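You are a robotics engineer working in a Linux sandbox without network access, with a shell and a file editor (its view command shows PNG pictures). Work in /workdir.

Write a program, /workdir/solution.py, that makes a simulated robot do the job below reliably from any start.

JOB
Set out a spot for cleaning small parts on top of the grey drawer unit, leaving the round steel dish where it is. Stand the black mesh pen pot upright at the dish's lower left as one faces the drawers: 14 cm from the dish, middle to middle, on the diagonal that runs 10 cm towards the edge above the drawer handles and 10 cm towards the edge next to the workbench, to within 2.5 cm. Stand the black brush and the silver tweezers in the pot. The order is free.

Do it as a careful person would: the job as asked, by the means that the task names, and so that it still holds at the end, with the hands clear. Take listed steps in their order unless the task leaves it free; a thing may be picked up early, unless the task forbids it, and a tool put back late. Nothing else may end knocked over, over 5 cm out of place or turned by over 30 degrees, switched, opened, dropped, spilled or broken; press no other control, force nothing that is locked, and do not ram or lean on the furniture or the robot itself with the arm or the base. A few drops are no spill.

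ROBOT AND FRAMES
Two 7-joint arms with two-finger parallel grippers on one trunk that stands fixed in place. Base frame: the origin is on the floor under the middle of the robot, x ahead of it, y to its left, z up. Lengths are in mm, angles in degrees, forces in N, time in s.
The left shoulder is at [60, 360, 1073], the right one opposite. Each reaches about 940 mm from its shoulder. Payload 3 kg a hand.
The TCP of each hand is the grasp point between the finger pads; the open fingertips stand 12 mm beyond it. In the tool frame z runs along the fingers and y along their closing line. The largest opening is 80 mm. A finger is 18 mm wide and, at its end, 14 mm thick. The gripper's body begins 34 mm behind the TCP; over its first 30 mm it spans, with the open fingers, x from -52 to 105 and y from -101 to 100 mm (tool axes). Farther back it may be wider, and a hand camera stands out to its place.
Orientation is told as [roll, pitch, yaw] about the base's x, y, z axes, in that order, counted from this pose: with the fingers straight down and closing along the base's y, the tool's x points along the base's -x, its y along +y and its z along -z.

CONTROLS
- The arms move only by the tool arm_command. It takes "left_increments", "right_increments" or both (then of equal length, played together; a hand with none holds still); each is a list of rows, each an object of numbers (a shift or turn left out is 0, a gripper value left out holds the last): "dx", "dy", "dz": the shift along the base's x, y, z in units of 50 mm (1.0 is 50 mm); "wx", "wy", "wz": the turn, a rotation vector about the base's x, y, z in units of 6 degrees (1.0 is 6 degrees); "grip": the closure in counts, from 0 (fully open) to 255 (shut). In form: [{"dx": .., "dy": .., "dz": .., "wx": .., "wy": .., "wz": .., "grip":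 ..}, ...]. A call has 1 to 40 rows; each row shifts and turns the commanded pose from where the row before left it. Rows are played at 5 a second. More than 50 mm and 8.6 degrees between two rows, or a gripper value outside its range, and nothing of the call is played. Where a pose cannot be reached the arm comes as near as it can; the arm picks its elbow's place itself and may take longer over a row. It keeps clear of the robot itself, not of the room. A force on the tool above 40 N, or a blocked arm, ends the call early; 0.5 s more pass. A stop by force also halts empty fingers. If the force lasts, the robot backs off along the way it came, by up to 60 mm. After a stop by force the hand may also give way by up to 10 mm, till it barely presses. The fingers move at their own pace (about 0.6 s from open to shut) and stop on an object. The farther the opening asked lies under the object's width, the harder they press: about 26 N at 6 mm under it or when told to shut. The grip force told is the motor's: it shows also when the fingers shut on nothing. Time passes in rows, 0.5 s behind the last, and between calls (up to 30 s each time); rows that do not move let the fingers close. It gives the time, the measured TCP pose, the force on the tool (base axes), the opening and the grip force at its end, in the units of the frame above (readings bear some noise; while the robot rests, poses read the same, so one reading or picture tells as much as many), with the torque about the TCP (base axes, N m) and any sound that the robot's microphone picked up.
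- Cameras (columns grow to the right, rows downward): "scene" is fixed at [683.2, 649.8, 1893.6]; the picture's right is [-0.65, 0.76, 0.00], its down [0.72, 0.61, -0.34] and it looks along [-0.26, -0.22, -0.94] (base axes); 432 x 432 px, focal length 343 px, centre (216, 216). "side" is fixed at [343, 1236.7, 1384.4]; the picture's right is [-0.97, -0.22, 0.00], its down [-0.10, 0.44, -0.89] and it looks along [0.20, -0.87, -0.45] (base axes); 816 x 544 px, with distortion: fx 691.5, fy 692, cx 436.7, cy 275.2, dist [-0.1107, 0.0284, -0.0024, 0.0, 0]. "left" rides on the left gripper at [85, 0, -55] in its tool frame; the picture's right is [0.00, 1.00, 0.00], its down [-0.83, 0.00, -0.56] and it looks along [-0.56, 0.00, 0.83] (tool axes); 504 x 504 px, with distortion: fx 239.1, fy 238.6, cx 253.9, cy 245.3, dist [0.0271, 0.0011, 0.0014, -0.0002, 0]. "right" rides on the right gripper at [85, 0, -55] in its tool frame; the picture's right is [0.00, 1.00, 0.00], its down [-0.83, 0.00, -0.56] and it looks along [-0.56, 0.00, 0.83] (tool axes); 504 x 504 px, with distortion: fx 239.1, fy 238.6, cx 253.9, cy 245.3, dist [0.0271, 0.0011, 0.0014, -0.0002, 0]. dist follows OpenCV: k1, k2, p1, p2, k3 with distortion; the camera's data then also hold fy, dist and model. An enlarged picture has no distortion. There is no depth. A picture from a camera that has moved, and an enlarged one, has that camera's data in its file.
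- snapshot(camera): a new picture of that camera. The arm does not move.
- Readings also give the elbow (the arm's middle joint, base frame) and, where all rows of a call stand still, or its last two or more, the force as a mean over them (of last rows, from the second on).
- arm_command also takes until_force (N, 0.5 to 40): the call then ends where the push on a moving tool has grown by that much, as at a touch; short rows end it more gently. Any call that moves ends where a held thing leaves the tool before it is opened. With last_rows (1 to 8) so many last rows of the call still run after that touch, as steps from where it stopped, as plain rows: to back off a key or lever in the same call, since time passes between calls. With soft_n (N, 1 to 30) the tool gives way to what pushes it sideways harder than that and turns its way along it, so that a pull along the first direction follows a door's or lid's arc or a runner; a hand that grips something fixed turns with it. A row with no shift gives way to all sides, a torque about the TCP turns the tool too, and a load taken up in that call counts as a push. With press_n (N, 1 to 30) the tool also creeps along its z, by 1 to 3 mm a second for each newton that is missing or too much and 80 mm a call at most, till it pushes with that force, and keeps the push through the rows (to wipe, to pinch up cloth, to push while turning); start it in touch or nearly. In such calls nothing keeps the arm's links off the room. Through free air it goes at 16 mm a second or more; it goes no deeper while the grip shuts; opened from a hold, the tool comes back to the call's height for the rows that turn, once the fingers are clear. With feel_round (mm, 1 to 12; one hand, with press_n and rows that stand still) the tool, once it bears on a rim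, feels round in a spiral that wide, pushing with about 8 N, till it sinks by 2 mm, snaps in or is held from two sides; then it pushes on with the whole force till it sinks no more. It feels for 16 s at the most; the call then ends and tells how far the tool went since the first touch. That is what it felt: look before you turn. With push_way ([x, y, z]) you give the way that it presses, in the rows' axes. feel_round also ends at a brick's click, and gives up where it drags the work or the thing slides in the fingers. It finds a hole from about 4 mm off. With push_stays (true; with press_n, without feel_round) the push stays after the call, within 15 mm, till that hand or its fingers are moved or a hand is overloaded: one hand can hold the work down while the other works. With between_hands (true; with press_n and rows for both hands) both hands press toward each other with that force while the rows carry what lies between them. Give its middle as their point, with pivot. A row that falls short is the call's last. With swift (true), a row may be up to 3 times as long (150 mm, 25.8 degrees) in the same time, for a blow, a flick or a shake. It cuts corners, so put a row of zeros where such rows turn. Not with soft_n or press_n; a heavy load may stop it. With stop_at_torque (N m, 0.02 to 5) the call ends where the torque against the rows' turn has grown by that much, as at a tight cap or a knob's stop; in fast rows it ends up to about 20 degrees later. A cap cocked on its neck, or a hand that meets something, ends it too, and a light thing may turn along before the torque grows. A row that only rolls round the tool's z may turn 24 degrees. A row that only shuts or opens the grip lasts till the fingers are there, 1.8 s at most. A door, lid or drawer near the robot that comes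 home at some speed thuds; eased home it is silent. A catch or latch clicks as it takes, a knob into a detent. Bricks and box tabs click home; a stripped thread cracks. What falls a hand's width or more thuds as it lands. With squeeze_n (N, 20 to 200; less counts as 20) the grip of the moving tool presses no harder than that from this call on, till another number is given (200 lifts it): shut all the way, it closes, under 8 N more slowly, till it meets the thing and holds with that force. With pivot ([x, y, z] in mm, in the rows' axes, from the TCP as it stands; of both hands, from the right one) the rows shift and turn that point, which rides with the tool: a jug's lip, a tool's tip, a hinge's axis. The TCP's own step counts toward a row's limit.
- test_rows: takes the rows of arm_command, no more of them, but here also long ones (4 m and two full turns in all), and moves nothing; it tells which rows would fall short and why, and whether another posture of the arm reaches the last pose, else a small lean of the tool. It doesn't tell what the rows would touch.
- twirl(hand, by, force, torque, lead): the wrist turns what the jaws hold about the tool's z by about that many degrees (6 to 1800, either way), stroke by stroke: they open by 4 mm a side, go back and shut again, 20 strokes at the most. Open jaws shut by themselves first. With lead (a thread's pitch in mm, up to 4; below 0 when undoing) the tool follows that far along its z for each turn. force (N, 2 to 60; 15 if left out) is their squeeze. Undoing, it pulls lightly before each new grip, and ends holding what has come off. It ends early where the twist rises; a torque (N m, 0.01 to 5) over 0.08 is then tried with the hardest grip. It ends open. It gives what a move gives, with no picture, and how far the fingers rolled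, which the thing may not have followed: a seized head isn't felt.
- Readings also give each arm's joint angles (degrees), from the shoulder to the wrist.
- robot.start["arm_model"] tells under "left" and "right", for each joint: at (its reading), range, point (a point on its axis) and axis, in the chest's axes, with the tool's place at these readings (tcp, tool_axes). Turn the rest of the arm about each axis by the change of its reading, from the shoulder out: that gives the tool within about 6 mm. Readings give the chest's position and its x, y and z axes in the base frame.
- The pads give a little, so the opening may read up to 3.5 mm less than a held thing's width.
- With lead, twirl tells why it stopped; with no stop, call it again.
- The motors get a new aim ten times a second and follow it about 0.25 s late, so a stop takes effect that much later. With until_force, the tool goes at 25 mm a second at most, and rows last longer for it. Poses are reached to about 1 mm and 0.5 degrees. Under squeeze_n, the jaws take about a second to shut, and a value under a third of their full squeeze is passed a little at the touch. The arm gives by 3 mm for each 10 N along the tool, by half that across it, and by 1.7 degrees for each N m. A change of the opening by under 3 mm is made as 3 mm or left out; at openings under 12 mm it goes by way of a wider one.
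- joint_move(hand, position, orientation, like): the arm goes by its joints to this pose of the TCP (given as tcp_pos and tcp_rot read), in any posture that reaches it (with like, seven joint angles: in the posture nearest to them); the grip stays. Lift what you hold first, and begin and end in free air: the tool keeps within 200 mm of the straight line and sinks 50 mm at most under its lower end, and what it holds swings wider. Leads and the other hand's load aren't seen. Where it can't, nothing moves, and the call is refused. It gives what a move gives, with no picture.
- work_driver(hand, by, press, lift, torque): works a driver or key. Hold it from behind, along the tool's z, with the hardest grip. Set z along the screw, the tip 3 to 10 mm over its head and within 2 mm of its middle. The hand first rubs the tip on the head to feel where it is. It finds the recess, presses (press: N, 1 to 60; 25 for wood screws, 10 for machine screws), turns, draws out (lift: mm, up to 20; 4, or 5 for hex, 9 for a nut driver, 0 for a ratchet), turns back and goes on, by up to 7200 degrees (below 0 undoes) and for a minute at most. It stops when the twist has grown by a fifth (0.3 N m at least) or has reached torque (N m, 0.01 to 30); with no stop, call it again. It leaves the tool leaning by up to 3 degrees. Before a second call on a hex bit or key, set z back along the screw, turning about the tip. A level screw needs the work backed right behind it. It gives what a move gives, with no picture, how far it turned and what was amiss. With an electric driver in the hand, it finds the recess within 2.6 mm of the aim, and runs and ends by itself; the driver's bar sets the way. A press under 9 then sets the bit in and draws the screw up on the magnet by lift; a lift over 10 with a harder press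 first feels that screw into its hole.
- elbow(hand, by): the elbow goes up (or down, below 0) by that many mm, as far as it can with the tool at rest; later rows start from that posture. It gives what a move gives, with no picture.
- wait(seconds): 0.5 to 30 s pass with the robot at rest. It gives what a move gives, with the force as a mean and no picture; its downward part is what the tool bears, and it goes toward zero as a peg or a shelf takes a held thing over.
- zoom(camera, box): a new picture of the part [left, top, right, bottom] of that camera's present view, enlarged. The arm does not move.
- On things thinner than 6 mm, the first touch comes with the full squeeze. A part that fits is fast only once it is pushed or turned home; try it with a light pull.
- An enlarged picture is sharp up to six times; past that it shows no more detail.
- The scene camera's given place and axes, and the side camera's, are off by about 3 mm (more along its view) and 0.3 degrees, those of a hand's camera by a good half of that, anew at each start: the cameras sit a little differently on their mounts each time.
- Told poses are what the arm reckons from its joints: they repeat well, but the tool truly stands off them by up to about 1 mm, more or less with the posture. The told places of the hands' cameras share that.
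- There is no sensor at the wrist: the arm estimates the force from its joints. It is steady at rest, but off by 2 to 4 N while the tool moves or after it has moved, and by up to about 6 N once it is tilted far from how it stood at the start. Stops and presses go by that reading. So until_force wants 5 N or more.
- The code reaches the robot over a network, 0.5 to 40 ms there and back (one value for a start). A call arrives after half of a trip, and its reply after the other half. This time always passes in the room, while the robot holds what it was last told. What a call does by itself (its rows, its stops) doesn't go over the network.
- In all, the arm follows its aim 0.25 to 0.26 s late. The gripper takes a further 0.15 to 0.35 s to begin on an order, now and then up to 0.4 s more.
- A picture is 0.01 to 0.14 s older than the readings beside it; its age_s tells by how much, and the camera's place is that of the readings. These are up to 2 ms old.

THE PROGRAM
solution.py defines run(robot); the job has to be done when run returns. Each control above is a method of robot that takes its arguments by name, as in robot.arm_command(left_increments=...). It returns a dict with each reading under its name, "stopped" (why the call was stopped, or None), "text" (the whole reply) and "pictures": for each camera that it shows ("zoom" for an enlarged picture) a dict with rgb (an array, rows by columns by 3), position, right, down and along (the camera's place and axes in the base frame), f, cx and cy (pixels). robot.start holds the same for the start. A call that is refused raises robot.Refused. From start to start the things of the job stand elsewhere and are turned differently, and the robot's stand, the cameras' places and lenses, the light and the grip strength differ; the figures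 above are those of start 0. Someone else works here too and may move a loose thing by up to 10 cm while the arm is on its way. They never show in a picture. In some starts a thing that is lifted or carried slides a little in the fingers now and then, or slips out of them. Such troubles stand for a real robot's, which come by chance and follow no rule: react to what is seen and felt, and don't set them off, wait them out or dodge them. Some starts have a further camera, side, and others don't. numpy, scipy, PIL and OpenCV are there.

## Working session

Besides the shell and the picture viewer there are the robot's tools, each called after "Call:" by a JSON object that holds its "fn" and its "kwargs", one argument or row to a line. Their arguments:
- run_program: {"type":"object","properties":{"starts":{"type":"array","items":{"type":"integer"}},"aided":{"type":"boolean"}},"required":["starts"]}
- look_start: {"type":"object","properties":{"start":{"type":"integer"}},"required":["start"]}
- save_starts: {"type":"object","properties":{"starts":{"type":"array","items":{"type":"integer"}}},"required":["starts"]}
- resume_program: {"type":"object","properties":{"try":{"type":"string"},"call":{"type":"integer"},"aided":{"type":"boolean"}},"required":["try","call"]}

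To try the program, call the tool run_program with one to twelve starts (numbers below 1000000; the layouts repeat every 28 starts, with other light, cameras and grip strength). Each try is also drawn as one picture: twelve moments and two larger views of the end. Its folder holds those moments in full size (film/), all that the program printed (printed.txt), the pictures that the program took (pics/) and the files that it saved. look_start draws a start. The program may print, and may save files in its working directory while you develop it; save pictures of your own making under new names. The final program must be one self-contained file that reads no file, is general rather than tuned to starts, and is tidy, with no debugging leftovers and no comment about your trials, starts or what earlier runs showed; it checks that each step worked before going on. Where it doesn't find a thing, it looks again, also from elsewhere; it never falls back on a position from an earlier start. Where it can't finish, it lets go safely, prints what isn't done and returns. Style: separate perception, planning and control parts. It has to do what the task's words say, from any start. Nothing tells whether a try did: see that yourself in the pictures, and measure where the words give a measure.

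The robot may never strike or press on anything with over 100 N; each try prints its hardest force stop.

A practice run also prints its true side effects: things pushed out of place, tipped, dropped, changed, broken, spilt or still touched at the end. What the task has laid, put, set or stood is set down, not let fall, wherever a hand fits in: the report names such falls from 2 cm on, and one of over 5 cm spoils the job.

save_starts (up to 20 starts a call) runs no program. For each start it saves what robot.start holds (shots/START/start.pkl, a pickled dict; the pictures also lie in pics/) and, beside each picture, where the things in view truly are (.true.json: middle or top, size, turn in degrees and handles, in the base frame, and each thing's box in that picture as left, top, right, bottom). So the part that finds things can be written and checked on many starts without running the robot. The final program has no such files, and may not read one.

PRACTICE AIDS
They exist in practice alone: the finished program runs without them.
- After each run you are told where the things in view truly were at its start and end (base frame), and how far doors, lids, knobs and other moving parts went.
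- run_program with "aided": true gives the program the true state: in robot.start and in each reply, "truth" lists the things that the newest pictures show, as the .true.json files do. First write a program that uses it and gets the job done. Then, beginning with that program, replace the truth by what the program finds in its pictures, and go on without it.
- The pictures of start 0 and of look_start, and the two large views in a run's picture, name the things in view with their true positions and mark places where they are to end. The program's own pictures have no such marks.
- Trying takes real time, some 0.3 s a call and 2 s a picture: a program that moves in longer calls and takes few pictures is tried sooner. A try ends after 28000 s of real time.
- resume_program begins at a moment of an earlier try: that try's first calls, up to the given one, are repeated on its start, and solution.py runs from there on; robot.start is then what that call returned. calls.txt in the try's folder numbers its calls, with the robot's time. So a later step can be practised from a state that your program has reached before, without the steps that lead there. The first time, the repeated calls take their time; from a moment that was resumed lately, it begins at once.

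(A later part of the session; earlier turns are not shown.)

```bash
cd /workdir && ls -la . src && cat src/0_head.py
```

```text
.:
total 108
drwxr-xr-x  8 agent agent  4096 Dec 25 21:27 .
drwxr-xr-x 22 root  root   4096 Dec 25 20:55 ..
-rw-r--r--  1 agent agent  2534 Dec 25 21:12 fake.py
-rw-r--r--  1 agent agent     0 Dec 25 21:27 log.txt
-rw-r--r--  1 agent agent   606 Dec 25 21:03 mm.py
-rw-r--r--  1 agent agent  1092 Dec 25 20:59 mont.py
drwxr-xr-x  2 agent agent  4096 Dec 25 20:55 pics
-rw-r--r--  1 agent agent   496 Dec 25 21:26 recs.py
drwxr-xr-x 18 agent agent  4096 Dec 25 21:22 runs
drwxr-xr-x 22 agent agent  4096 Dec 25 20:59 shots
-rw-r--r--  1 agent agent 42469 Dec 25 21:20 solution.py
drwxr-xr-x  2 agent agent  4096 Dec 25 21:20 src
drwxr-xr-x  3 agent agent  4096 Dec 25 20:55 start0
-rw-r--r--  1 agent agent   807 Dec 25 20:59 summ.py
-rw-r--r--  1 agent agent  1377 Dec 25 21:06 t1.py
-rw-r--r--  1 agent agent  1174 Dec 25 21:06 t2.py
-rw-r--r--  1 agent agent  1012 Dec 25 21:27 t3.py
drwxr-xr-x  2 agent agent  4096 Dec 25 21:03 view

src:
total 72
drwxr-xr-x 2 agent agent  4096 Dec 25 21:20 .
drwxr-xr-x 8 agent agent  4096 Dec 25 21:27 ..
-rw-r--r-- 1 agent agent  9941 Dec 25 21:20 0_head.py
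-rw-r--r-- 1 agent agent 18357 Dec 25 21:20 2_plan.py
-rw-r--r-- 1 agent agent  9966 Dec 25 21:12 3_control.py
-rw-r--r-- 1 agent agent 10188 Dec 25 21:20 3_control_dbg.py
-rw-r--r-- 1 agent agent  1541 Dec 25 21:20 dev.py
-rw-r--r-- 1 agent agent  2442 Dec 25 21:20 truth_eyes.py
"""Stand the pen pot beside the steel dish, then stand the tweezers and the brush in it.

Perception finds the unit's top and the things on it in pictures rectified to level planes.
Planning rates whole hand paths for reach and clearance. Control plays the chosen paths,
checks each step and repeats what did not work. Lengths are in mm, angles in degrees.
"""
from dataclasses import dataclass, field
from itertools import product

import cv2
import numpy as np
from scipy import ndimage, optimize
from scipy.spatial.transform import Rotation

# ------------------------------------------------------------------------------------------
# The things and the job
# ------------------------------------------------------------------------------------------

TOP_Z = 800.0
TOP_HALF = np.array([300.0, 260.0])         # half depth and half width of the unit's top
BENCH_GEAR_Z = TOP_Z + 200.0                # equipment on the workbench reaches this high
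DISH_RADIUS, DISH_FLOOR_RADIUS, DISH_RIM_Z = 64.0, 50.0, TOP_Z + 30.0
POT_RADIUS, POT_WALL_RADIUS = 40.0, 38.0
POT_FLOOR_Z, POT_RIM_Z = TOP_Z + 7.0, TOP_Z + 98.0
GOAL_OFFSET = np.array([100.0, 100.0])      # from the dish: towards the handles, towards the bench
GOAL_TOLERANCE = 25.0
UP = np.array([0.0, 0.0, 1.0])


@dataclass(frozen=True)
class Kind:
    """A long thin thing that is to stand in the pot."""
    name: str
    length: float
    width: float
    height: float
    grip_at: float                          # from the end that goes up


TWEEZERS = Kind("tweezers", 120.0, 10.0, 6.0, 17.0)
BRUSH = Kind("brush", 126.0, 13.0, 19.0, 16.0)
KINDS = (TWEEZERS, BRUSH)


@dataclass
class Stick:
    """The tweezers or the brush, from the end that goes up (joint, bristles) to the other."""
    kind: Kind
    head: np.ndarray
    foot: np.ndarray

    @classmethod
    def lying(cls, kind, centre, heading):
        middle, half = at_height(centre, TOP_Z + 3.0), direction(heading) * kind.length / 2
        return cls(kind, middle - half, middle + half)

    @property
    def centre(self):
        return (self.head + self.foot) / 2

    @property
    def axis(self):
        return (self.foot - self.head) / np.linalg.norm(self.foot - self.head)

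    @property
    def heading(self):
        return bearing(self.axis)

    def points(self, count=9):
        return np.linspace(self.head, self.foot, count)


@dataclass
class Top:
    """The unit's top. Its own coordinates run towards the handles and towards the bench."""
    centre: np.ndarray
    heading: float

    @property
    def axes(self):
        return np.array([direction(self.heading)[:2], direction(self.heading - 90)[:2]])

    def local(self, points):
        return (np.asarray(points)[..., :2] - self.centre) @ self.axes.T

    def base(self, local):
        return self.centre + np.asarray(local) @ self.axes

    def inset(self, points):
        """How far the points lie inside the top's edge."""
        return (TOP_HALF - np.abs(self.local(points))).min(axis=-1)


@dataclass
class World:
    """What is known of the things at present."""
    top: Top
    gear: object = None                         # distance to the equipment on the bench
    dish: np.ndarray = None
    pot: np.ndarray = None
    lying: dict = field(default_factory=dict)   # Kind -> Stick on the top
    potted: dict = field(default_factory=dict)  # Kind -> Stick, relative to the pot's axis

    @property
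    def goal(self):
        return self.dish + GOAL_OFFSET @ self.top.axes

    def standing(self):
        shift = at_height(self.pot, 0.0)
        return [Stick(s.kind, s.head + shift, s.foot + shift) for s in self.potted.values()]


def direction(heading):
    angle = np.radians(heading)
    return np.stack([np.cos(angle), np.sin(angle), np.zeros_like(angle)], axis=-1)


def bearing(vector):
    return float(np.degrees(np.arctan2(vector[1], vector[0])))


def wrap(angle):
    return (angle + 180.0) % 360.0 - 180.0


def at_height(points, z):
    flat = np.asarray(points, float)[..., :2]
    return np.concatenate([flat, np.full(flat.shape[:-1] + (1,), float(z))], axis=-1)


def distance(a, b):
    return np.linalg.norm(np.asarray(a)[..., :2] - np.asarray(b)[..., :2], axis=-1)


def segment_distance(points, start, end):
    span = end - start
    share = np.clip((points - start) @ span / max(span @ span, 1e-9), 0, 1)
    return np.linalg.norm(points - start - share[..., None] * span, axis=-1)


# ------------------------------------------------------------------------------------------
# The robot's geometry. A pose is [x, y, z, yaw, tilt, pitch]: pitch is about the closing
# line (above 0 lifts the hand camera), tilt is about the level line across it.
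# ------------------------------------------------------------------------------------------

SIDES = ("left", "right")
FINGERS_DOWN = np.diag([-1.0, 1.0, -1.0])
FULL_OPENING = 80.0

# Balls [x, y, z, radius] in the tool frame that cover the hand, its camera and the wrist.
HAND_BALLS = np.array(
    [[x, y, -40, 6] for x in (-15, 15) for y in np.linspace(-95, 95, 9)]
    + [[0, y, -72, 30] for y in (-72, -36, 0, 36, 72)]
    + [[-47, y, z, 5] for y in (-11, 11) for z in (-48, -74)]
    + [[55, 0, -80, 9], [94, 0, -62, 22], [0, -72, -115, 32], [0, 72, -120, 36]]
    + [[0, 0, z, 52] for z in (-140, -200, -260)], float)


def finger_balls(opening):
    return np.array([[x, side * (opening / 2 + out), z, 4]
                     for side in (-1, 1) for x in (-5, 5)
                     for out, z in ((4, 8), (10, 8), (10, -8), (22, -28))], float)


def tool_axes(poses):
    poses = np.asarray(poses, float)
    turn = Rotation.from_euler("ZXY", poses[..., 3:].reshape(-1, 3), degrees=True)
    return (turn.as_matrix() @ FINGERS_DOWN).reshape(poses.shape[:-1] + (3, 3))


def to_base(poses, points):
    """Points that ride with the tool, in the base frame, for each of the poses."""
    poses = np.asarray(poses, float)
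    return poses[..., None, :3] + points @ np.swapaxes(tool_axes(poses), -1, -2)


def to_tool(pose, points):
    return (points - pose[:3]) @ tool_axes(pose)


def make_pose(position, yaw, pitch=0.0, tilt=0.0):
    return np.array([*position, yaw, tilt, pitch], float)


def shifted(poses, by):
    moved = np.array(poses, float)
    moved[..., :3] += by
    return moved


class Chain:
    """Kinematics of one arm, for many postures at once."""

    def __init__(self, model, chest, chest_axes):
        axes = np.array(chest_axes, float)
        self.rest = np.array(model["at"], float)
        self.limits = np.array(model["range"], float)
        self.points = np.array(model["point"]) @ axes + chest
        self.axes = np.array(model["axis"]) @ axes
        self.axes /= np.linalg.norm(self.axes, axis=1, keepdims=True)
        self.tcp = np.array(model["tcp"]) @ axes + chest
        self.tool = (np.array(model["tool_axes"]) @ axes).T
        self.skews = np.array([np.cross(np.eye(3), axis) for axis in self.axes])
        self.shoulder = self.points[0]

    def forward(self, joints):
        """The TCP, the tool's axes, and each joint's point and axis."""
        angles = np.radians(joints - self.rest)[..., None, None]
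        turns = np.eye(3) + np.sin(angles) * self.skews \
            + (1 - np.cos(angles)) * (self.skews @ self.skews)
        links = np.diff(np.vstack([self.points, self.tcp]), axis=0)
        frame, point = np.eye(3), np.tile(self.shoulder, (len(joints), 1))
        points, axes = [], []
        for i in range(7):
            frame = frame @ turns[:, i]
            points.append(point)
            axes.append(frame @ self.axes[i])
            point = point + frame @ links[i]
        return point, frame @ self.tool, np.stack(points, 1), np.stack(axes, 1)

    def follow(self, joints, position, axes, rounds=3):
        """The least change of the joints that gives these tool poses, and what is missed."""
        lever = 200.0
        for _ in range(rounds):
            tcp, tool, points, spin = self.forward(joints)
            twist = np.cross(tool, axes, axis=1).sum(axis=2) / 2
            error = np.hstack([position - tcp, lever * twist])
            jacobian = np.concatenate([np.cross(spin, tcp[:, None] - points), lever * spin], 2)
            normal = np.swapaxes(jacobian, 1, 2) @ jacobian + 25.0 * np.eye(6)
            step = jacobian @ np.linalg.solve(normal, error[..., None])
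            joints = joints + np.clip(np.degrees(step[..., 0]), -20, 20)
        return joints, np.linalg.norm(error, axis=1), self.link_centres(points, spin)

    @staticmethod
    def link_centres(points, axes):
        """Centres of the balls (LINK_RADII) that cover the arm from the wrist to the shoulder."""
        shoulder, elbow, wrist = points[:, 0], points[:, 3], points[:, 4]
        back = axes[:, 4] * np.sign(((elbow - wrist) * axes[:, 4]).sum(axis=1, keepdims=True))
        forearm = [wrist + along * back + aside * axes[:, 5] for along, aside in
                   ((0, 0), (0, 80), (70, 80), (140, 65), (210, 25), (290, 0), (370, 0))]
        upper = [elbow + 55 * axes[:, 3], elbow - 55 * axes[:, 3], (2 * elbow + shoulder) / 3,
                 (elbow + 2 * shoulder) / 3, shoulder, shoulder - 150 * UP, shoulder - 280 * UP]
        return np.stack(forearm + upper, axis=1)


LINK_RADII = np.array([58, 55, 48, 48, 58, 62, 65, 68, 68, 80, 80, 110, 80, 100], float)
MOVING_LINKS = 9            # the balls of the forearm and the elbow come first


@dataclass
class ArmState:
    chain: Chain
    pose: np.ndarray
    joints: np.ndarray
    opening: float

    def balls(self):
        """Balls [x, y, z, radius] in the base frame that cover the whole arm."""
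        links = Chain.link_centres(*self.chain.forward(self.joints[None])[2:])[0]
        hand = np.vstack([HAND_BALLS, finger_balls(self.opening)])
        return np.vstack([np.column_stack([links, LINK_RADII]),
                          np.column_stack([to_base(self.pose, hand[:, :3]), hand[:, 3]])])
```

```bash
cd /workdir && cat src/2_plan.py
```

```text
# ------------------------------------------------------------------------------------------
# Planning
# ------------------------------------------------------------------------------------------

PARK = {"left": make_pose([330, 380, 1180], 0), "right": make_pose([330, -380, 1180], 0)}
TRAVEL_Z = TOP_Z + 210.0
HOVER = 75.0                # height over a grip from which the hand camera checks it
STICK_OPENING = 36.0
RIM_OPENING = 30.0
RIM_GRIP_Z = POT_RIM_Z - 9.0
TIP_GAP = 1.0               # between the fingertips and the top when gripping a lying thing
NO_LOAD = np.zeros((0, 4))


@dataclass
class Plan:
    """A way to a first pose of work (route), and the poses of the work itself."""
    side: str
    route: np.ndarray
    work: np.ndarray
    cost: float
    choice: int


def shortfall(value, wanted, needed):
    """A cost that is 0 from the wanted value up, 1 at the needed one and prohibitive below."""
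    return np.where(value < needed, np.inf, np.clip((wanted - value) / (wanted - needed), 0, 1) ** 2)


def subdivide(paths, shift, turn):
    """The poses along straight legs between waypoints, no more than a shift and a turn apart."""
    legs = []
    for start, end in zip(np.moveaxis(paths[..., :-1, :], -2, 0),
                          np.moveaxis(paths[..., 1:, :], -2, 0)):
        span = end - start
        count = max(np.linalg.norm(span[..., :3], axis=-1).max() / shift,
                    np.linalg.norm(span[..., 3:], axis=-1).max() / turn, 1)
        shares = np.linspace(0, 1, int(np.ceil(count)) + 1)[1:, None]
        legs.append(start[..., None, :] + shares * span[..., None, :])
    return np.concatenate(legs, axis=-2)


def column_distance(beside, above):
    """Distance from an upright solid, given how far points lie beside it and above it."""
    return np.where((beside > 0) & (above > 0), np.hypot(beside, above), np.maximum(beside, above))


def room_distance(world, points):
    """Distance of points from the wall behind the unit and the equipment on the bench."""
    local = world.top.local(points)
    gear = column_distance(world.gear(local), points[..., 2] - BENCH_GEAR_Z)
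    return np.minimum(local[..., 0] + TOP_HALF[0], gear)


def things_distance(world, points, ignore=()):
    """Distance of points from the things on the top."""
    z = points[..., 2]
    gaps = [np.full(z.shape, 1e3)]
    if world.dish is not None:
        gaps.append(column_distance(distance(points, world.dish) - DISH_RADIUS, z - DISH_RIM_Z))
    if world.pot is not None and "pot" not in ignore:
        wall = np.abs(distance(points, world.pot) - POT_WALL_RADIUS) - 2.0
        gaps.append(column_distance(wall, z - POT_RIM_Z))
        if "potted" not in ignore:
            gaps += [segment_distance(points, s.head, s.foot) - s.kind.width / 2
                     for s in world.standing()]
    for kind, stick in world.lying.items():
        if kind not in ignore:
            beside = segment_distance(points[..., :2], stick.head[:2], stick.foot[:2])
            gaps.append(column_distance(beside - kind.width / 2, z - TOP_Z - kind.height))
    return np.min(gaps, axis=0)


def stick_load(pose, stick):
    """Balls in the tool frame that cover a stick gripped at this pose."""
    points = to_tool(pose, stick.points())
    return np.column_stack([points, np.full(len(points), stick.kind.width / 2)])


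def pot_load(pose, pot):
    """Balls in the tool frame that cover the foot of the pot gripped at this pose."""
    ring = at_height(pot, TOP_Z + 4) + (POT_RADIUS - 4) * direction(np.arange(0.0, 360, 30))
    return np.column_stack([to_tool(pose, ring), np.full(len(ring), 4.0)])


def stick_grip(stick, along, pitch, tilt=0.0, flipped=False):
    """The pose that pinches a lying stick this far from its head, fingertips just clear."""
    pose = make_pose(stick.head + along * stick.axis, stick.heading + (0 if flipped else 180),
                     pitch, tilt)
    tips = np.array([[x, y, 12.0] for x in (-9, 9) for y in (-1, 1)])
    tips[:, 1] *= stick.kind.width / 2 + 14
    pose[2] += TOP_Z + TIP_GAP - to_base(pose, tips)[:, 2].min()
    aside = direction(pose[3] + 90) * (pose[2] - stick.head[2]) * np.tan(np.radians(tilt))
    return shifted(pose, -aside)


def rim_grip(pot, around, flipped):
    """The pose that pinches the pot's wall from above, at this bearing from its middle."""
    position = at_height(pot, RIM_GRIP_Z) + POT_WALL_RADIUS * direction(around)
    return make_pose(position, around + (90 if flipped else -90))


def holding_pose(point, place, yaw, pitch, tilt=0.0):
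    """The pose of this orientation that brings a point of the tool frame to a place."""
    pose = make_pose(place, yaw, pitch, tilt)
    return shifted(pose, -tool_axes(pose) @ point)


class Planner:
    """Chooses among candidate poses the ones that an arm reaches with the most room to spare."""

    def __init__(self, world, arms):
        self.world, self.arms = world, arms

    # -- rating ------------------------------------------------------------------------

    def hand_cost(self, poses, opening, load=NO_LOAD, ignore=()):
        """How closely the hand and its load pass the room and the things, for each path."""
        balls = np.vstack([HAND_BALLS, finger_balls(opening), load])
        points = to_base(poses, balls[:, :3])
        room = (room_distance(self.world, points) - balls[:, 3]).min(axis=(-1, -2))
        things = (things_distance(self.world, points, ignore) - balls[:, 3]).min(axis=(-1, -2))
        floor = (points[..., 2] - balls[:, 3])[..., :len(HAND_BALLS)].min(axis=(-1, -2)) - TOP_Z
        return 2 * shortfall(room, 50, 5) + 2 * shortfall(things, 14, 1) + shortfall(floor, 12, 4)

    def arm_cost(self, side, poses, ignore=()):
        """How near the arm comes to its limits, the room and the other arm along each path."""
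        arm = self.arms[side]
        other = next(a for s, a in self.arms.items() if s != side).balls()
        other = other[other[:, 3] > 20]
        joints, axes = np.tile(arm.joints, (len(poses), 1)), tool_axes(poses)
        postures, misses, links = [], [], []
        for i in range(poses.shape[1]):
            joints, miss, centres = arm.chain.follow(joints, poses[:, i, :3], axes[:, i])
            postures.append(joints)
            misses.append(miss)
            links.append(centres[:, :MOVING_LINKS])
        postures, links = np.stack(postures, 1), np.stack(links, 1)
        low, high = arm.chain.limits.T
        slack = np.minimum(postures - low, high - postures)
        slack = np.maximum(slack, np.where(slack >= np.minimum(arm.joints - low, high - arm.joints)
                                           - 0.5, 4.0, -np.inf)).min(axis=(1, 2))
        bend = postures[..., 3].min(axis=1)
        radii = LINK_RADII[:MOVING_LINKS]
        room = np.minimum.reduce([room_distance(self.world, links), links[..., 2] - TOP_Z,
                                  things_distance(self.world, links, ignore)])
        room = (room - radii).min(axis=(1, 2))
        moving = np.concatenate([links, to_base(poses, np.array([[0, 0, -80.0]]))], axis=2)
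        apart = np.linalg.norm(moving[..., None, :] - other[:, :3], axis=-1) - other[:, 3]
        apart = (apart.min(axis=3) - np.append(radii, 110)).min(axis=(1, 2))
        travel = np.abs(np.diff(postures, axis=1)).sum(axis=(1, 2))
        return (np.where(np.max(misses, axis=0) > 3, np.inf, travel / 1000)
                + shortfall(slack, 20, 3) + 2 * shortfall(bend, 70, 36)
                + 2 * shortfall(room, 55, 15) + shortfall(apart, 100, 0))

    def routes(self, side, targets, height):
        """Ways from the present pose to each target, turning either way round, and their targets."""
        start, shoulder = self.arms[side].pose, self.arms[side].chain.shoulder
        toward = at_height(self.world.top.centre - shoulder[:2], 0)
        hub = shoulder + 480 * toward / np.linalg.norm(toward)
        found = []
        for index, target in enumerate(targets):
            change = wrap(target[3] - start[3])
            for turn in [change] + [change - 360 * np.sign(change)] * int(abs(change) > 30):
                end = np.array([*target[:3], start[3] + turn, *target[4:]])
                rise = shifted(start, UP * max(height - start[2], 0))
                over = shifted(end, UP * max(height - end[2], 0))
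                level = max(height, (rise[2] + over[2]) / 2)
                ways = [[start, rise, (2 * rise + over) / 3, (rise + 2 * over) / 3, over, end],
                        [start, rise, [*hub[:2], level, *start[3:]], [*hub[:2], level, *end[3:]],
                         over, end]]
                if distance(start, end) < 120 and abs(turn) < 45:
                    ways.append(np.linspace(start, end, 6))
                found += [(index, np.array(way)) for way in ways]
        return np.array([i for i, _ in found]), np.array([way for _, way in found])

    def choose(self, sides, works, costs, opening, load=NO_LOAD, ignore=(), keep=48,
               height=TRAVEL_Z):
        """Plans for the candidate works (each some poses in a row), the best first."""
        works = np.array(works, float)
        if len(works) == 0:
            return []
        dense = subdivide(np.concatenate([works[:, :1], works], axis=1), 20, 10)
        costs = np.array(costs, float) + self.hand_cost(dense, opening, load, ignore)
        ranked = [i for i in np.argsort(costs, kind="stable") if np.isfinite(costs[i])]
        plans = []
        for first in range(0, len(ranked), keep):
            chosen = np.array(ranked[first:first + keep])
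            for side in sides:
                which, routes = self.routes(side, works[chosen, 0], height)
                which = chosen[which]
                tails = works[which].copy()
                tails[..., 3] += routes[:, -1:, 3] - tails[:, :1, 3]
                paths = np.concatenate([routes, tails], axis=1)
                total = costs[which] + self.arm_cost(side, subdivide(paths, 70, 18), ignore)
                for i in np.argsort(total)[:24]:
                    if np.isfinite(total[i]):
                        cost = total[i] + self.route_cost(routes[i], opening, load, ignore)
                        plans.append(Plan(side, routes[i, 1:], tails[i], cost, which[i]))
            plans = sorted((p for p in plans if np.isfinite(p.cost)), key=lambda p: p.cost)
            if plans and plans[0].cost < costs[chosen[-1]] + 0.8:
                break
        return plans

    def route_cost(self, route, opening, load, ignore):
        poses = subdivide(route, 20, 8)
        away = np.linalg.norm(poses[:, :3] - route[0, :3], axis=1) > 25
        poses = np.vstack([poses[away], route[-1]])
        cost = self.hand_cost(poses, opening, load, ignore)
        if len(load):
            points = to_base(poses, load[:, :3])
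            cost += shortfall(points[..., 2].min() - TOP_Z, 20, 2)
            cost += np.clip(30 - self.world.top.inset(points.mean(axis=1)).min(), 0, None) / 40
        return cost

    # -- moves -------------------------------------------------------------------------

    def park(self, side):
        spots = [shifted(PARK[side], [dx, 0, 0]) for dx in (0, 50)]
        return self.choose([side], [[spot] for spot in spots], [0, 0.5], self.arms[side].opening)

    def look(self, point, height, sides=SIDES):
        """Poses that give a hand camera a view of this point from nearly above."""
        works, costs = [], []
        for yaw, pitch, back in product(np.arange(-180.0, 180, 30), (20.0, 0.0, -20.0), (0, 1)):
            off_vertical = np.radians(max(25.0 - pitch, 0) + 15 * back)
            eye = at_height(point, TOP_Z + height) - direction(yaw) * height * np.tan(off_vertical)
            works.append([holding_pose(np.array([85.0, 0, -55]), eye, yaw, pitch)])
            costs.append(off_vertical)
        return self.choose(sides, works, costs, FULL_OPENING)

    # -- the pot -----------------------------------------------------------------------

    def pot_pick(self, target, sides=SIDES):
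        """Grips on the pot's rim from which the same arm can also set it down at the target."""
        pot, plans = self.world.pot, []
        options = list(product(np.arange(0.0, 360, 20), (False, True)))
        grips = np.array([rim_grip(pot, around, flipped) for around, flipped in options])
        works = np.stack([shifted(grips, UP * (HOVER + 20)), grips], axis=1)
        for side in sides:
            shoulder = self.arms[side].chain.shoulder
            stretch = np.clip(distance(target, shoulder) - 700, 0, None) / 60
            found = self.choose([side], works, np.full(len(works), stretch), RIM_OPENING)
            plans += found[:6]
        return sorted(plans, key=lambda p: p.cost), options

    def pot_carry(self, side, load, target):
        """Low ways for the held pot to the target, round or else over what lies between."""
        start = self.arms[side].pose
        middle = load[:, :3].mean(axis=0)
        here = to_base(start, middle[None])[0]
        across = direction(bearing(target - here[:2]) + 90)
        paths, costs = [], []
        for turn, lift, aside in product(np.arange(-150.0, 151, 30), (12.0, 42.0),
                                         (0, -60, 60, -120, 120, -180, 180)):
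            goal = at_height(target, TOP_Z + 4)
            via = (at_height(here, TOP_Z + 4) + goal) / 2 + aside * across
            if aside and self.world.top.inset(via) < POT_RADIUS + 10:
                continue
            spots = [(at_height(here, TOP_Z + 4 + lift), 0), (via + UP * lift, turn / 2),
                     (goal + UP * lift, turn), (goal, turn)]
            paths.append([start] + [holding_pose(middle, spot, start[3] + by, start[5], start[4])
                                    for spot, by in spots])
            costs.append(abs(turn) / 300 + abs(aside) / 300 + lift / 20)
        paths = np.array(paths)
        total = np.array(costs) + self.arm_cost(side, subdivide(paths, 60, 15), ("pot",))
        total += self.hand_cost(subdivide(paths[:, 1:], 15, 8), 0.0, load, ("pot",))
        return [Plan(side, paths[i, 1:4], paths[i, 3:], total[i], i)
                for i in np.argsort(total)[:6] if np.isfinite(total[i])]

    # -- the sticks --------------------------------------------------------------------

    def stick_pick(self, stick, options, costs, sides=SIDES):
        """Plans for the grips (along, pitch, tilt, flipped) on a lying stick."""
        grips = np.array([stick_grip(stick, *option) for option in options])
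        works = np.stack([shifted(grips, UP * HOVER), grips], axis=1)
        return self.choose(sides, works, costs, STICK_OPENING, ignore=(stick.kind,))

    def head_pick(self, stick, sides=SIDES):
        """Slanted grips on the head, from which the hand can stand the stick upright."""
        pitches = (35.0, 40.0, 30.0, 25.0)
        options = [(stick.kind.grip_at, pitch, 0.0, False) for pitch in pitches]
        return self.stick_pick(stick, options, [abs(p - 35) / 20 for p in pitches], sides), options

    def any_pick(self, stick, sides=SIDES):
        """Any grip on a stick that is good enough to lay it somewhere handier."""
        length = stick.kind.length
        tilts = (0.0, -12.0, 12.0, -24.0, 24.0) if stick.kind is BRUSH else (0.0,)
        options = list(product(np.linspace(14, length - 14, 5), (0.0, -15.0, 15.0, 30.0, 42.0),
                               tilts, (False, True)))
        costs = [abs(along - length / 2) / 150 + abs(pitch) / 100 + abs(tilt) / 10
                 for along, pitch, tilt, _ in options]
        return self.stick_pick(stick, options, costs, sides), options

    def lay_down(self, side, kind, grip, load):
        """Free spots where the held stick can be laid so that its head is easy to take."""
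        world = self.world
        middle = load[:, :3].mean(axis=0)
        rest_z = to_base(grip, middle[None])[0, 2]
        heading = bearing(tool_axes(grip) @ (load[-1, :3] - load[0, :3]))
        works, costs = [], []
        for front, left, aim in product(np.arange(-120.0, 221, 55), np.arange(-165.0, 166, 55),
                                        np.arange(0.0, 360, 45)):
            stick = Stick.lying(kind, world.top.base([front, left]), aim)
            if distance(stick.points(), world.goal).min() < POT_RADIUS + 45:
                continue
            regrip = stick_grip(stick, kind.grip_at, 35.0)
            wrist = to_base(regrip, np.array([[0, 0, -200.0]]))[0]
            reach = min(abs(distance(wrist, a.chain.shoulder) - 480) for a in self.arms.values())
            cost = self.hand_cost(regrip[None], STICK_OPENING, ignore=(kind,)) * 3 + reach / 200
            if cost < 1.5:
                end = holding_pose(middle, at_height(stick.centre, rest_z),
                                   grip[3] + aim - heading, grip[5], grip[4])
                works.append([shifted(end, UP * 40), end])
                costs.append(cost + distance(end, grip) / 600)
        return self.choose([side], works, costs, STICK_OPENING, load, (kind,),
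                           height=TOP_Z + 70)

    def insertions(self, side, kind, load):
        """Ways to slide the held stick into the pot until its foot is on the pot's floor."""
        world, foot = self.world, load[-1, :3]
        axis = (foot - load[0, :3]) / np.linalg.norm(foot - load[0, :3])
        upright = -np.degrees(np.arctan2(axis[0], axis[2]))
        others = world.standing()
        works, costs = [], []
        for yaw, lean, aside in product(np.arange(-180.0, 180, 15), (18.0, 10.0, 26.0),
                                        (0.0, -15.0, 15.0) if others else (0.0,)):
            spot = at_height(world.pot, POT_FLOOR_Z + 3) + aside * direction(yaw + 90) \
                - direction(yaw) * 48 * np.tan(np.radians(lean))
            end = holding_pose(foot, spot, yaw, upright + lean)
            along = tool_axes(end) @ axis
            entry = shifted(end, -along * (POT_RIM_Z + 45 - POT_FLOOR_Z) / -along[2])
            shaft = to_base(end, np.linspace(load[0, :3], foot, 16))
            gap = min([segment_distance(shaft, s.head, s.foot).min() for s in others] + [30.0])
            works.append([entry, end])
            costs.append(abs(lean - 18) / 30 + max(20 - gap, 0) / 5)
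        return self.choose([side], works, costs, kind.width + 10, load, (kind, "potted"))
```

```bash
cd /workdir && cat src/3_control.py && cat src/truth_eyes.py src/dev.py
```

```text
# ------------------------------------------------------------------------------------------
# Control
# ------------------------------------------------------------------------------------------

FAST, CARRY, SLOW, FEEL = (45.0, 8.0), (25.0, 6.0), (12.0, 3.0), (3.0, 1.0)    # mm, degrees a row
MAX_ROWS = 40
TOUCH_FORCE = 7.0


class Setback(Exception):
    """A step did not work; the job goes on from a new look at the things."""


class Body:
    """The robot's arms and cameras, with their latest readings."""

    def __init__(self, robot):
        self.robot = robot
        self.reading = start = robot.start
        self.chains = {side: Chain(start["arm_model"][side], start["chest position"],
                                   start["chest axes"]) for side in SIDES}

    def pose(self, side):
        turn = Rotation.from_euler("xyz", self.reading[side + "_tcp_rot"], degrees=True)
        return np.array([*self.reading[side + "_tcp_pos"], *turn.as_euler("ZXY", degrees=True)])

    def opening(self, side):
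        return float(self.reading[side + "_opening"])

    def arms(self):
        return {side: ArmState(self.chains[side], self.pose(side),
                               np.array(self.reading[side + "_joint angles"], float),
                               self.opening(side)) for side in SIDES}

    def rows(self, side, waypoints, pace):
        """Rows of arm_command from the present pose through the waypoints."""
        start, waypoints = self.pose(side), np.array(waypoints, float)
        waypoints[:, 3] -= 360 * np.round((waypoints[0, 3] - start[3]) / 360)
        path = [start]
        for waypoint in waypoints:
            if np.abs(waypoint - path[-1]).max() > 0.05 or len(path) == 1:
                path.append(waypoint)
        poses = np.vstack([start, subdivide(np.array(path), *pace)])
        axes = tool_axes(poses)
        turns = Rotation.from_matrix(axes[1:] @ np.swapaxes(axes[:-1], 1, 2)).as_rotvec(degrees=True)
        steps = np.hstack([np.diff(poses[:, :3], axis=0) / 50, turns / 6])
        return [dict(zip(("dx", "dy", "dz", "wx", "wy", "wz"), map(float, step))) for step in steps]

    def reaches(self, side, waypoints):
        rows = self.rows(side, waypoints, (110.0, 25.0))
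        try:
            return "every row is in reach" in self.robot.test_rows(**{side + "_increments": rows})["text"]
        except self.robot.Refused:
            return False

    def play(self, side, rows, **options):
        """Plays rows and tells why they were stopped, if they were."""
        for first in range(0, len(rows), MAX_ROWS):
            self.reading = self.robot.arm_command(
                **{side + "_increments": rows[first:first + MAX_ROWS]}, **options)
            if self.reading["stopped"]:
                return self.reading["stopped"]
        return None

    def move(self, side, waypoints, pace=FAST, opening=None):
        """Moves through free air; it is a setback if the hand does not arrive."""
        rows = self.rows(side, waypoints, pace)
        if opening is not None:
            rows[0]["grip"] = grip_counts(opening)
        stopped = self.play(side, rows)
        if stopped or np.linalg.norm(self.pose(side)[:3] - waypoints[-1][:3]) > 8:
            raise Setback(f"the {side} hand did not arrive ({stopped or 'it fell short'})")

    def feel(self, side, target, pace=FEEL):
        """Moves gently to the target or to a touch, and tells how far short it stopped."""
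        self.play(side, self.rows(side, [target], pace), until_force=TOUCH_FORCE)
        return float(np.linalg.norm(self.pose(side)[:3] - target[:3]))

    def grip(self, side, opening):
        self.play(side, [{"grip": grip_counts(opening)}])
        return self.opening(side)

    def snapshot(self, camera):
        return self.robot.snapshot(camera=camera)["pictures"][camera]

    def zoom(self, camera, box):
        return self.robot.zoom(camera=camera, box=[int(round(v)) for v in box])["pictures"]["zoom"]


def grip_counts(opening):
    return int(round(255 * (1 - np.clip(opening / FULL_OPENING, 0, 1))))


class Job:
    """Does whatever step is still missing, looking anew before each one."""

    def __init__(self, robot):
        self.body = Body(robot)
        self.eyes = Eyes(self.body)
        self.world = None

    @property
    def planner(self):
        return Planner(self.world, self.body.arms())

    def run(self):
        self.world = self.eyes.first_look()
        for _ in range(12):
            try:
                self.survey()
                step = self.next_step()
                if step is None:
                    break
                step()
            except Setback as setback:
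                print("Setback:", setback)
                self.let_go()

    def next_step(self):
        world = self.world
        if distance(world.pot, world.goal) > 12:
            return self.move_pot
        for kind in KINDS:
            if kind in world.lying:
                return lambda: self.stand_in_pot(kind)
        return None

    def usable(self, plans, limit=np.inf):
        """The best of the plans that the robot itself finds in reach."""
        for plan in plans[:10]:
            if plan.cost < limit and self.body.reaches(plan.side, np.vstack([plan.route, plan.work])):
                return plan
        return None

    def need(self, plans, purpose):
        plan = self.usable(plans)
        if plan is None:
            raise Setback(f"no clear way to {purpose}")
        return plan

    def park(self):
        for side in SIDES:
            if np.abs(self.body.pose(side) - PARK[side]).max() > 60:
                plan = self.need(self.planner.park(side), "draw the arm back")
                self.body.move(side, plan.route, opening=STICK_OPENING)

    def survey(self):
        self.park()
        self.eyes.survey(self.world)

    def let_go(self):
        for side in SIDES:
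            if self.body.opening(side) < 15:
                self.body.grip(side, 25)

    def move_pot(self):
        body, world = self.body, self.world
        plans, options = self.planner.pot_pick(world.goal)
        plan = self.need(plans, "the pot's rim")
        side = plan.side
        body.move(side, plan.route, opening=RIM_OPENING)
        for height in (35.0, 0.0):
            world.pot = self.eyes.pot_close(side, world)
            grip = rim_grip(world.pot, *options[plan.choice])
            if height:
                body.move(side, [shifted(grip, UP * height)], CARRY)
        if body.feel(side, grip) > 4:
            raise Setback("the fingers met something above the pot's rim")
        body.grip(side, 0)
        load = pot_load(body.pose(side), world.pot)
        plan = self.need(self.planner.pot_carry(side, load, world.goal), "carry the pot")
        body.move(side, plan.route[:1], SLOW)
        body.move(side, plan.route[1:], CARRY)
        self.eyes.pot_close(side, world)
        body.feel(side, shifted(plan.work[-1], -3 * UP))
        body.grip(side, RIM_OPENING - 6)
        world.pot = world.goal
        body.move(side, [shifted(body.pose(side), UP * 70)], CARRY)
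        self.eyes.pot_close(side, world)

    def pick_stick(self, plan, option, kind):
        body, world, side = self.body, self.world, plan.side
        body.move(side, plan.route, opening=STICK_OPENING)
        for height in (20.0, 0.0):
            stick = world.lying[kind] = self.eyes.stick_close(side, world, kind)
            grip = stick_grip(stick, *option)
            if height:
                body.move(side, [shifted(grip, UP * height)], CARRY)
        body.feel(side, shifted(grip, -4 * UP))
        print("   touch at", body.pose(side)[2] - grip[2])
        body.move(side, [shifted(body.pose(side), UP * 1.0)], FEEL)
        print("   then at", body.pose(side)[2] - grip[2])
        body.grip(side, 0)
        grip = body.pose(side)
        self.eyes.held(side, world, kind)
        body.move(side, [shifted(grip, UP * 30)], SLOW)
        del world.lying[kind]
        self.eyes.held(side, world, kind)
        return grip, stick_load(grip, stick)

    def stand_in_pot(self, kind):
        body, world = self.body, self.world
        stick = world.lying[kind]
        plans, options = self.planner.head_pick(stick)
        plan = self.usable(plans, 3.5)
        if plan is None:
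            return self.lay_handier(kind)
        side = plan.side
        _, load = self.pick_stick(plan, options[plan.choice], kind)
        plan = self.need(self.planner.insertions(side, kind, load), "the pot's mouth")
        body.move(side, plan.route, CARRY)
        self.eyes.held(side, world, kind)
        pot = self.eyes.pot_close(side, world)
        entry, end = plan.work
        body.move(side, [entry + 0.28 * (end - entry)], SLOW)
        short = body.feel(side, end, (5.0, 1.0))
        print("   short", short)
        self.eyes.held(side, world, kind)
        body.grip(side, kind.width + 10)
        foot = -direction(end[3]) * 32
        world.potted[kind] = Stick(kind, at_height(-foot * 1.3, POT_RIM_Z + 8), at_height(foot, POT_FLOOR_Z))
        here = body.pose(side)
        body.move(side, [shifted(here, -tool_axes(here)[:, 2] * 50 + UP * 20)], CARRY)
        self.eyes.held(side, world, kind)

    def lay_handier(self, kind):
        body, world = self.body, self.world
        plans, options = self.planner.any_pick(world.lying[kind])
        plan = self.need(plans, f"the {kind.name}")
        side = plan.side
        print("   relay", options[plan.choice])
        grip, load = self.pick_stick(plan, options[plan.choice], kind)
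        plan = self.need(self.planner.lay_down(side, kind, grip, load), f"lay the {kind.name} down")
        body.move(side, plan.route, CARRY)
        body.move(side, [shifted(plan.work[-1], UP * 12)], SLOW)
        body.feel(side, plan.work[-1])
        body.grip(side, STICK_OPENING - 10)
        body.move(side, [shifted(body.pose(side), UP * 60)], CARRY)


def run(robot):
    Job(robot).run()
NAMES={TWEEZERS:'tweezers',BRUSH:'antistatic brush'}
class Eyes:
    def __init__(s,body): s.body=body; s.T={}; s.up(body.robot.start)
    def up(s,r):
        for t in r.get('truth',[]): s.T[t['name']]=t
    def first_look(s):
        u=s.T['top of the drawer unit']; top=Top(np.array(u['top'][:2]),u['yaw'])
        def gear(l):
            d=np.abs(l-[270,410])-[45,88]
            return column_distance(d[...,0],d[...,1])
        w=World(top,gear); s.fill(w); return w
    def stick(s,k):
        t=s.T[NAMES[k]]
        return Stick.lying(k,t['centre'][:2],t['yaw']+(180 if k is BRUSH else 0))
    def fill(s,w):
        if 'steel parts dish' in s.T: w.dish=np.array(s.T['steel parts dish']['centre'][:2])
        w.pot=np.array(s.T['pen pot']['centre'][:2])
        w.lying={k:s.stick(k) for k in KINDS if s.T[NAMES[k]]['centre'][2]<825}
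    def snap(s,c):
        r=s.body.robot.snapshot(camera=c); s.up(r); REC(s.body,c,r); return r['pictures'][c]
    def zoom(s,c,pic,pts,pad):
        d=pts-pic['position'];w=d@pic['along']
        u=pic['cx']+pic['f']*d@pic['right']/w;v=pic['cy']+pic['f']*d@pic['down']/w
        H,W=pic['rgb'].shape[:2]
        h=max(np.ptp(u),np.ptp(v))/2+pad;cu,cv=(u.min()+u.max())/2,(v.min()+v.max())/2
        h=min(h,H/2);cu=np.clip(cu,h,W-h);cv=np.clip(cv,h,H-h)
        r=s.body.robot.zoom(camera=c,box=[int(cu-h),int(cv-h),int(cu+h),int(cv+h)]);s.up(r);REC(s.body,c,r)
    def survey(s,w):
        p=s.snap('scene')
        for a,b in product((-1,1),(-1,1)):
            if a==b==1 or not w.potted and not getattr(s,'done',0):
                s.zoom('scene',p,at_height(w.top.base(np.array([[0,0],[a,0],[a,b],[0,b]])*TOP_HALF),800),10)
        s.done=1
        s.fill(w); print('survey',{n:(t['centre'],t['yaw'],t['tilt']) for n,t in s.T.items() if n in('pen pot','tweezers','antistatic brush','steel parts dish')})
    def pot_close(s,side,w):
        s.snap(side); return np.array(s.T['pen pot']['centre'][:2])
    def stick_close(s,side,w,k):
        s.snap(side); return s.stick(k)
    def held(s,side,w,k):
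        s.snap(side); t=s.T[NAMES[k]]; print('   held',k.name,t['centre'],t['yaw'],t['tilt'],'in tool',np.round(to_tool(s.body.pose(side),np.array(t['centre'])),1),'open',s.body.opening(side))
    def peek(s,side,w,k):
        s.up(s.body.reading); t=s.T[NAMES[k]]; p=s.body.pose(side); print('   peek',t['centre'],t['yaw'],t['tilt'],'in tool',np.round(to_tool(p,np.array(t['centre'])),1))
_LOG=open('log.txt','w')
_print=print
def print(*a):
    _print(*a,file=_LOG,flush=True)
    if str(a[0])[:1] not in ' s': _print(*a)
import pickle as _pk, time as _tm
_RECS=[]
def REC(body,cam,r):
    pic=list(r['pictures'].values())[0]
    _RECS.append(dict(cam=cam,zoom='zoom' in r['pictures'],pic=pic,truth=r.get('truth'),reading={k:v for k,v in body.reading.items() if k not in('pictures','text','truth','arm_model')}))
_play=Body.play
def _p(self,side,rows,**o):
    s=_play(self,side,rows,**o); r=self.reading
    print(f" t={r['time']:.1f} {side[0]} n={len(rows)} {'UF' if o else ''} pose={np.round(self.pose(side),1).tolist()} q={np.round(r[side+'_joint angles']).astype(int).tolist()} F={r[side+'_ft_force']} open={r[side+'_opening']}", ('STOP '+s.split(';')[0].replace('the force on the tool changed by as much as was asked','TOUCH')) if s else '', [l for l in r['text'].split('\n') if 'sound' in l or 'short' in l] or '')
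    return s
Body.play=_p
_us=Job.usable
def _u(self,plans,limit=np.inf):
    p=_us(self,plans,limit); print(' plans',len(plans),[(q.side[0],round(float(q.cost),2)) for q in plans[:4]],'->',None if p is None else [i for i,q in enumerate(plans) if q is p],'cpu',round(_tm.process_time(),1)); return p
Job.usable=_u
_run=run
def run(robot):
    try: _run(robot)
    finally:
        for r in _RECS:
            r['pic']=dict(r['pic']); r['pic']['rgb']=cv2.imencode('.png',r['pic']['rgb'])[1]
        _pk.dump(dict(start={k:v for k,v in robot.start.items() if k!='pictures'},recs=_RECS),open('recs.pkl','wb'))
```

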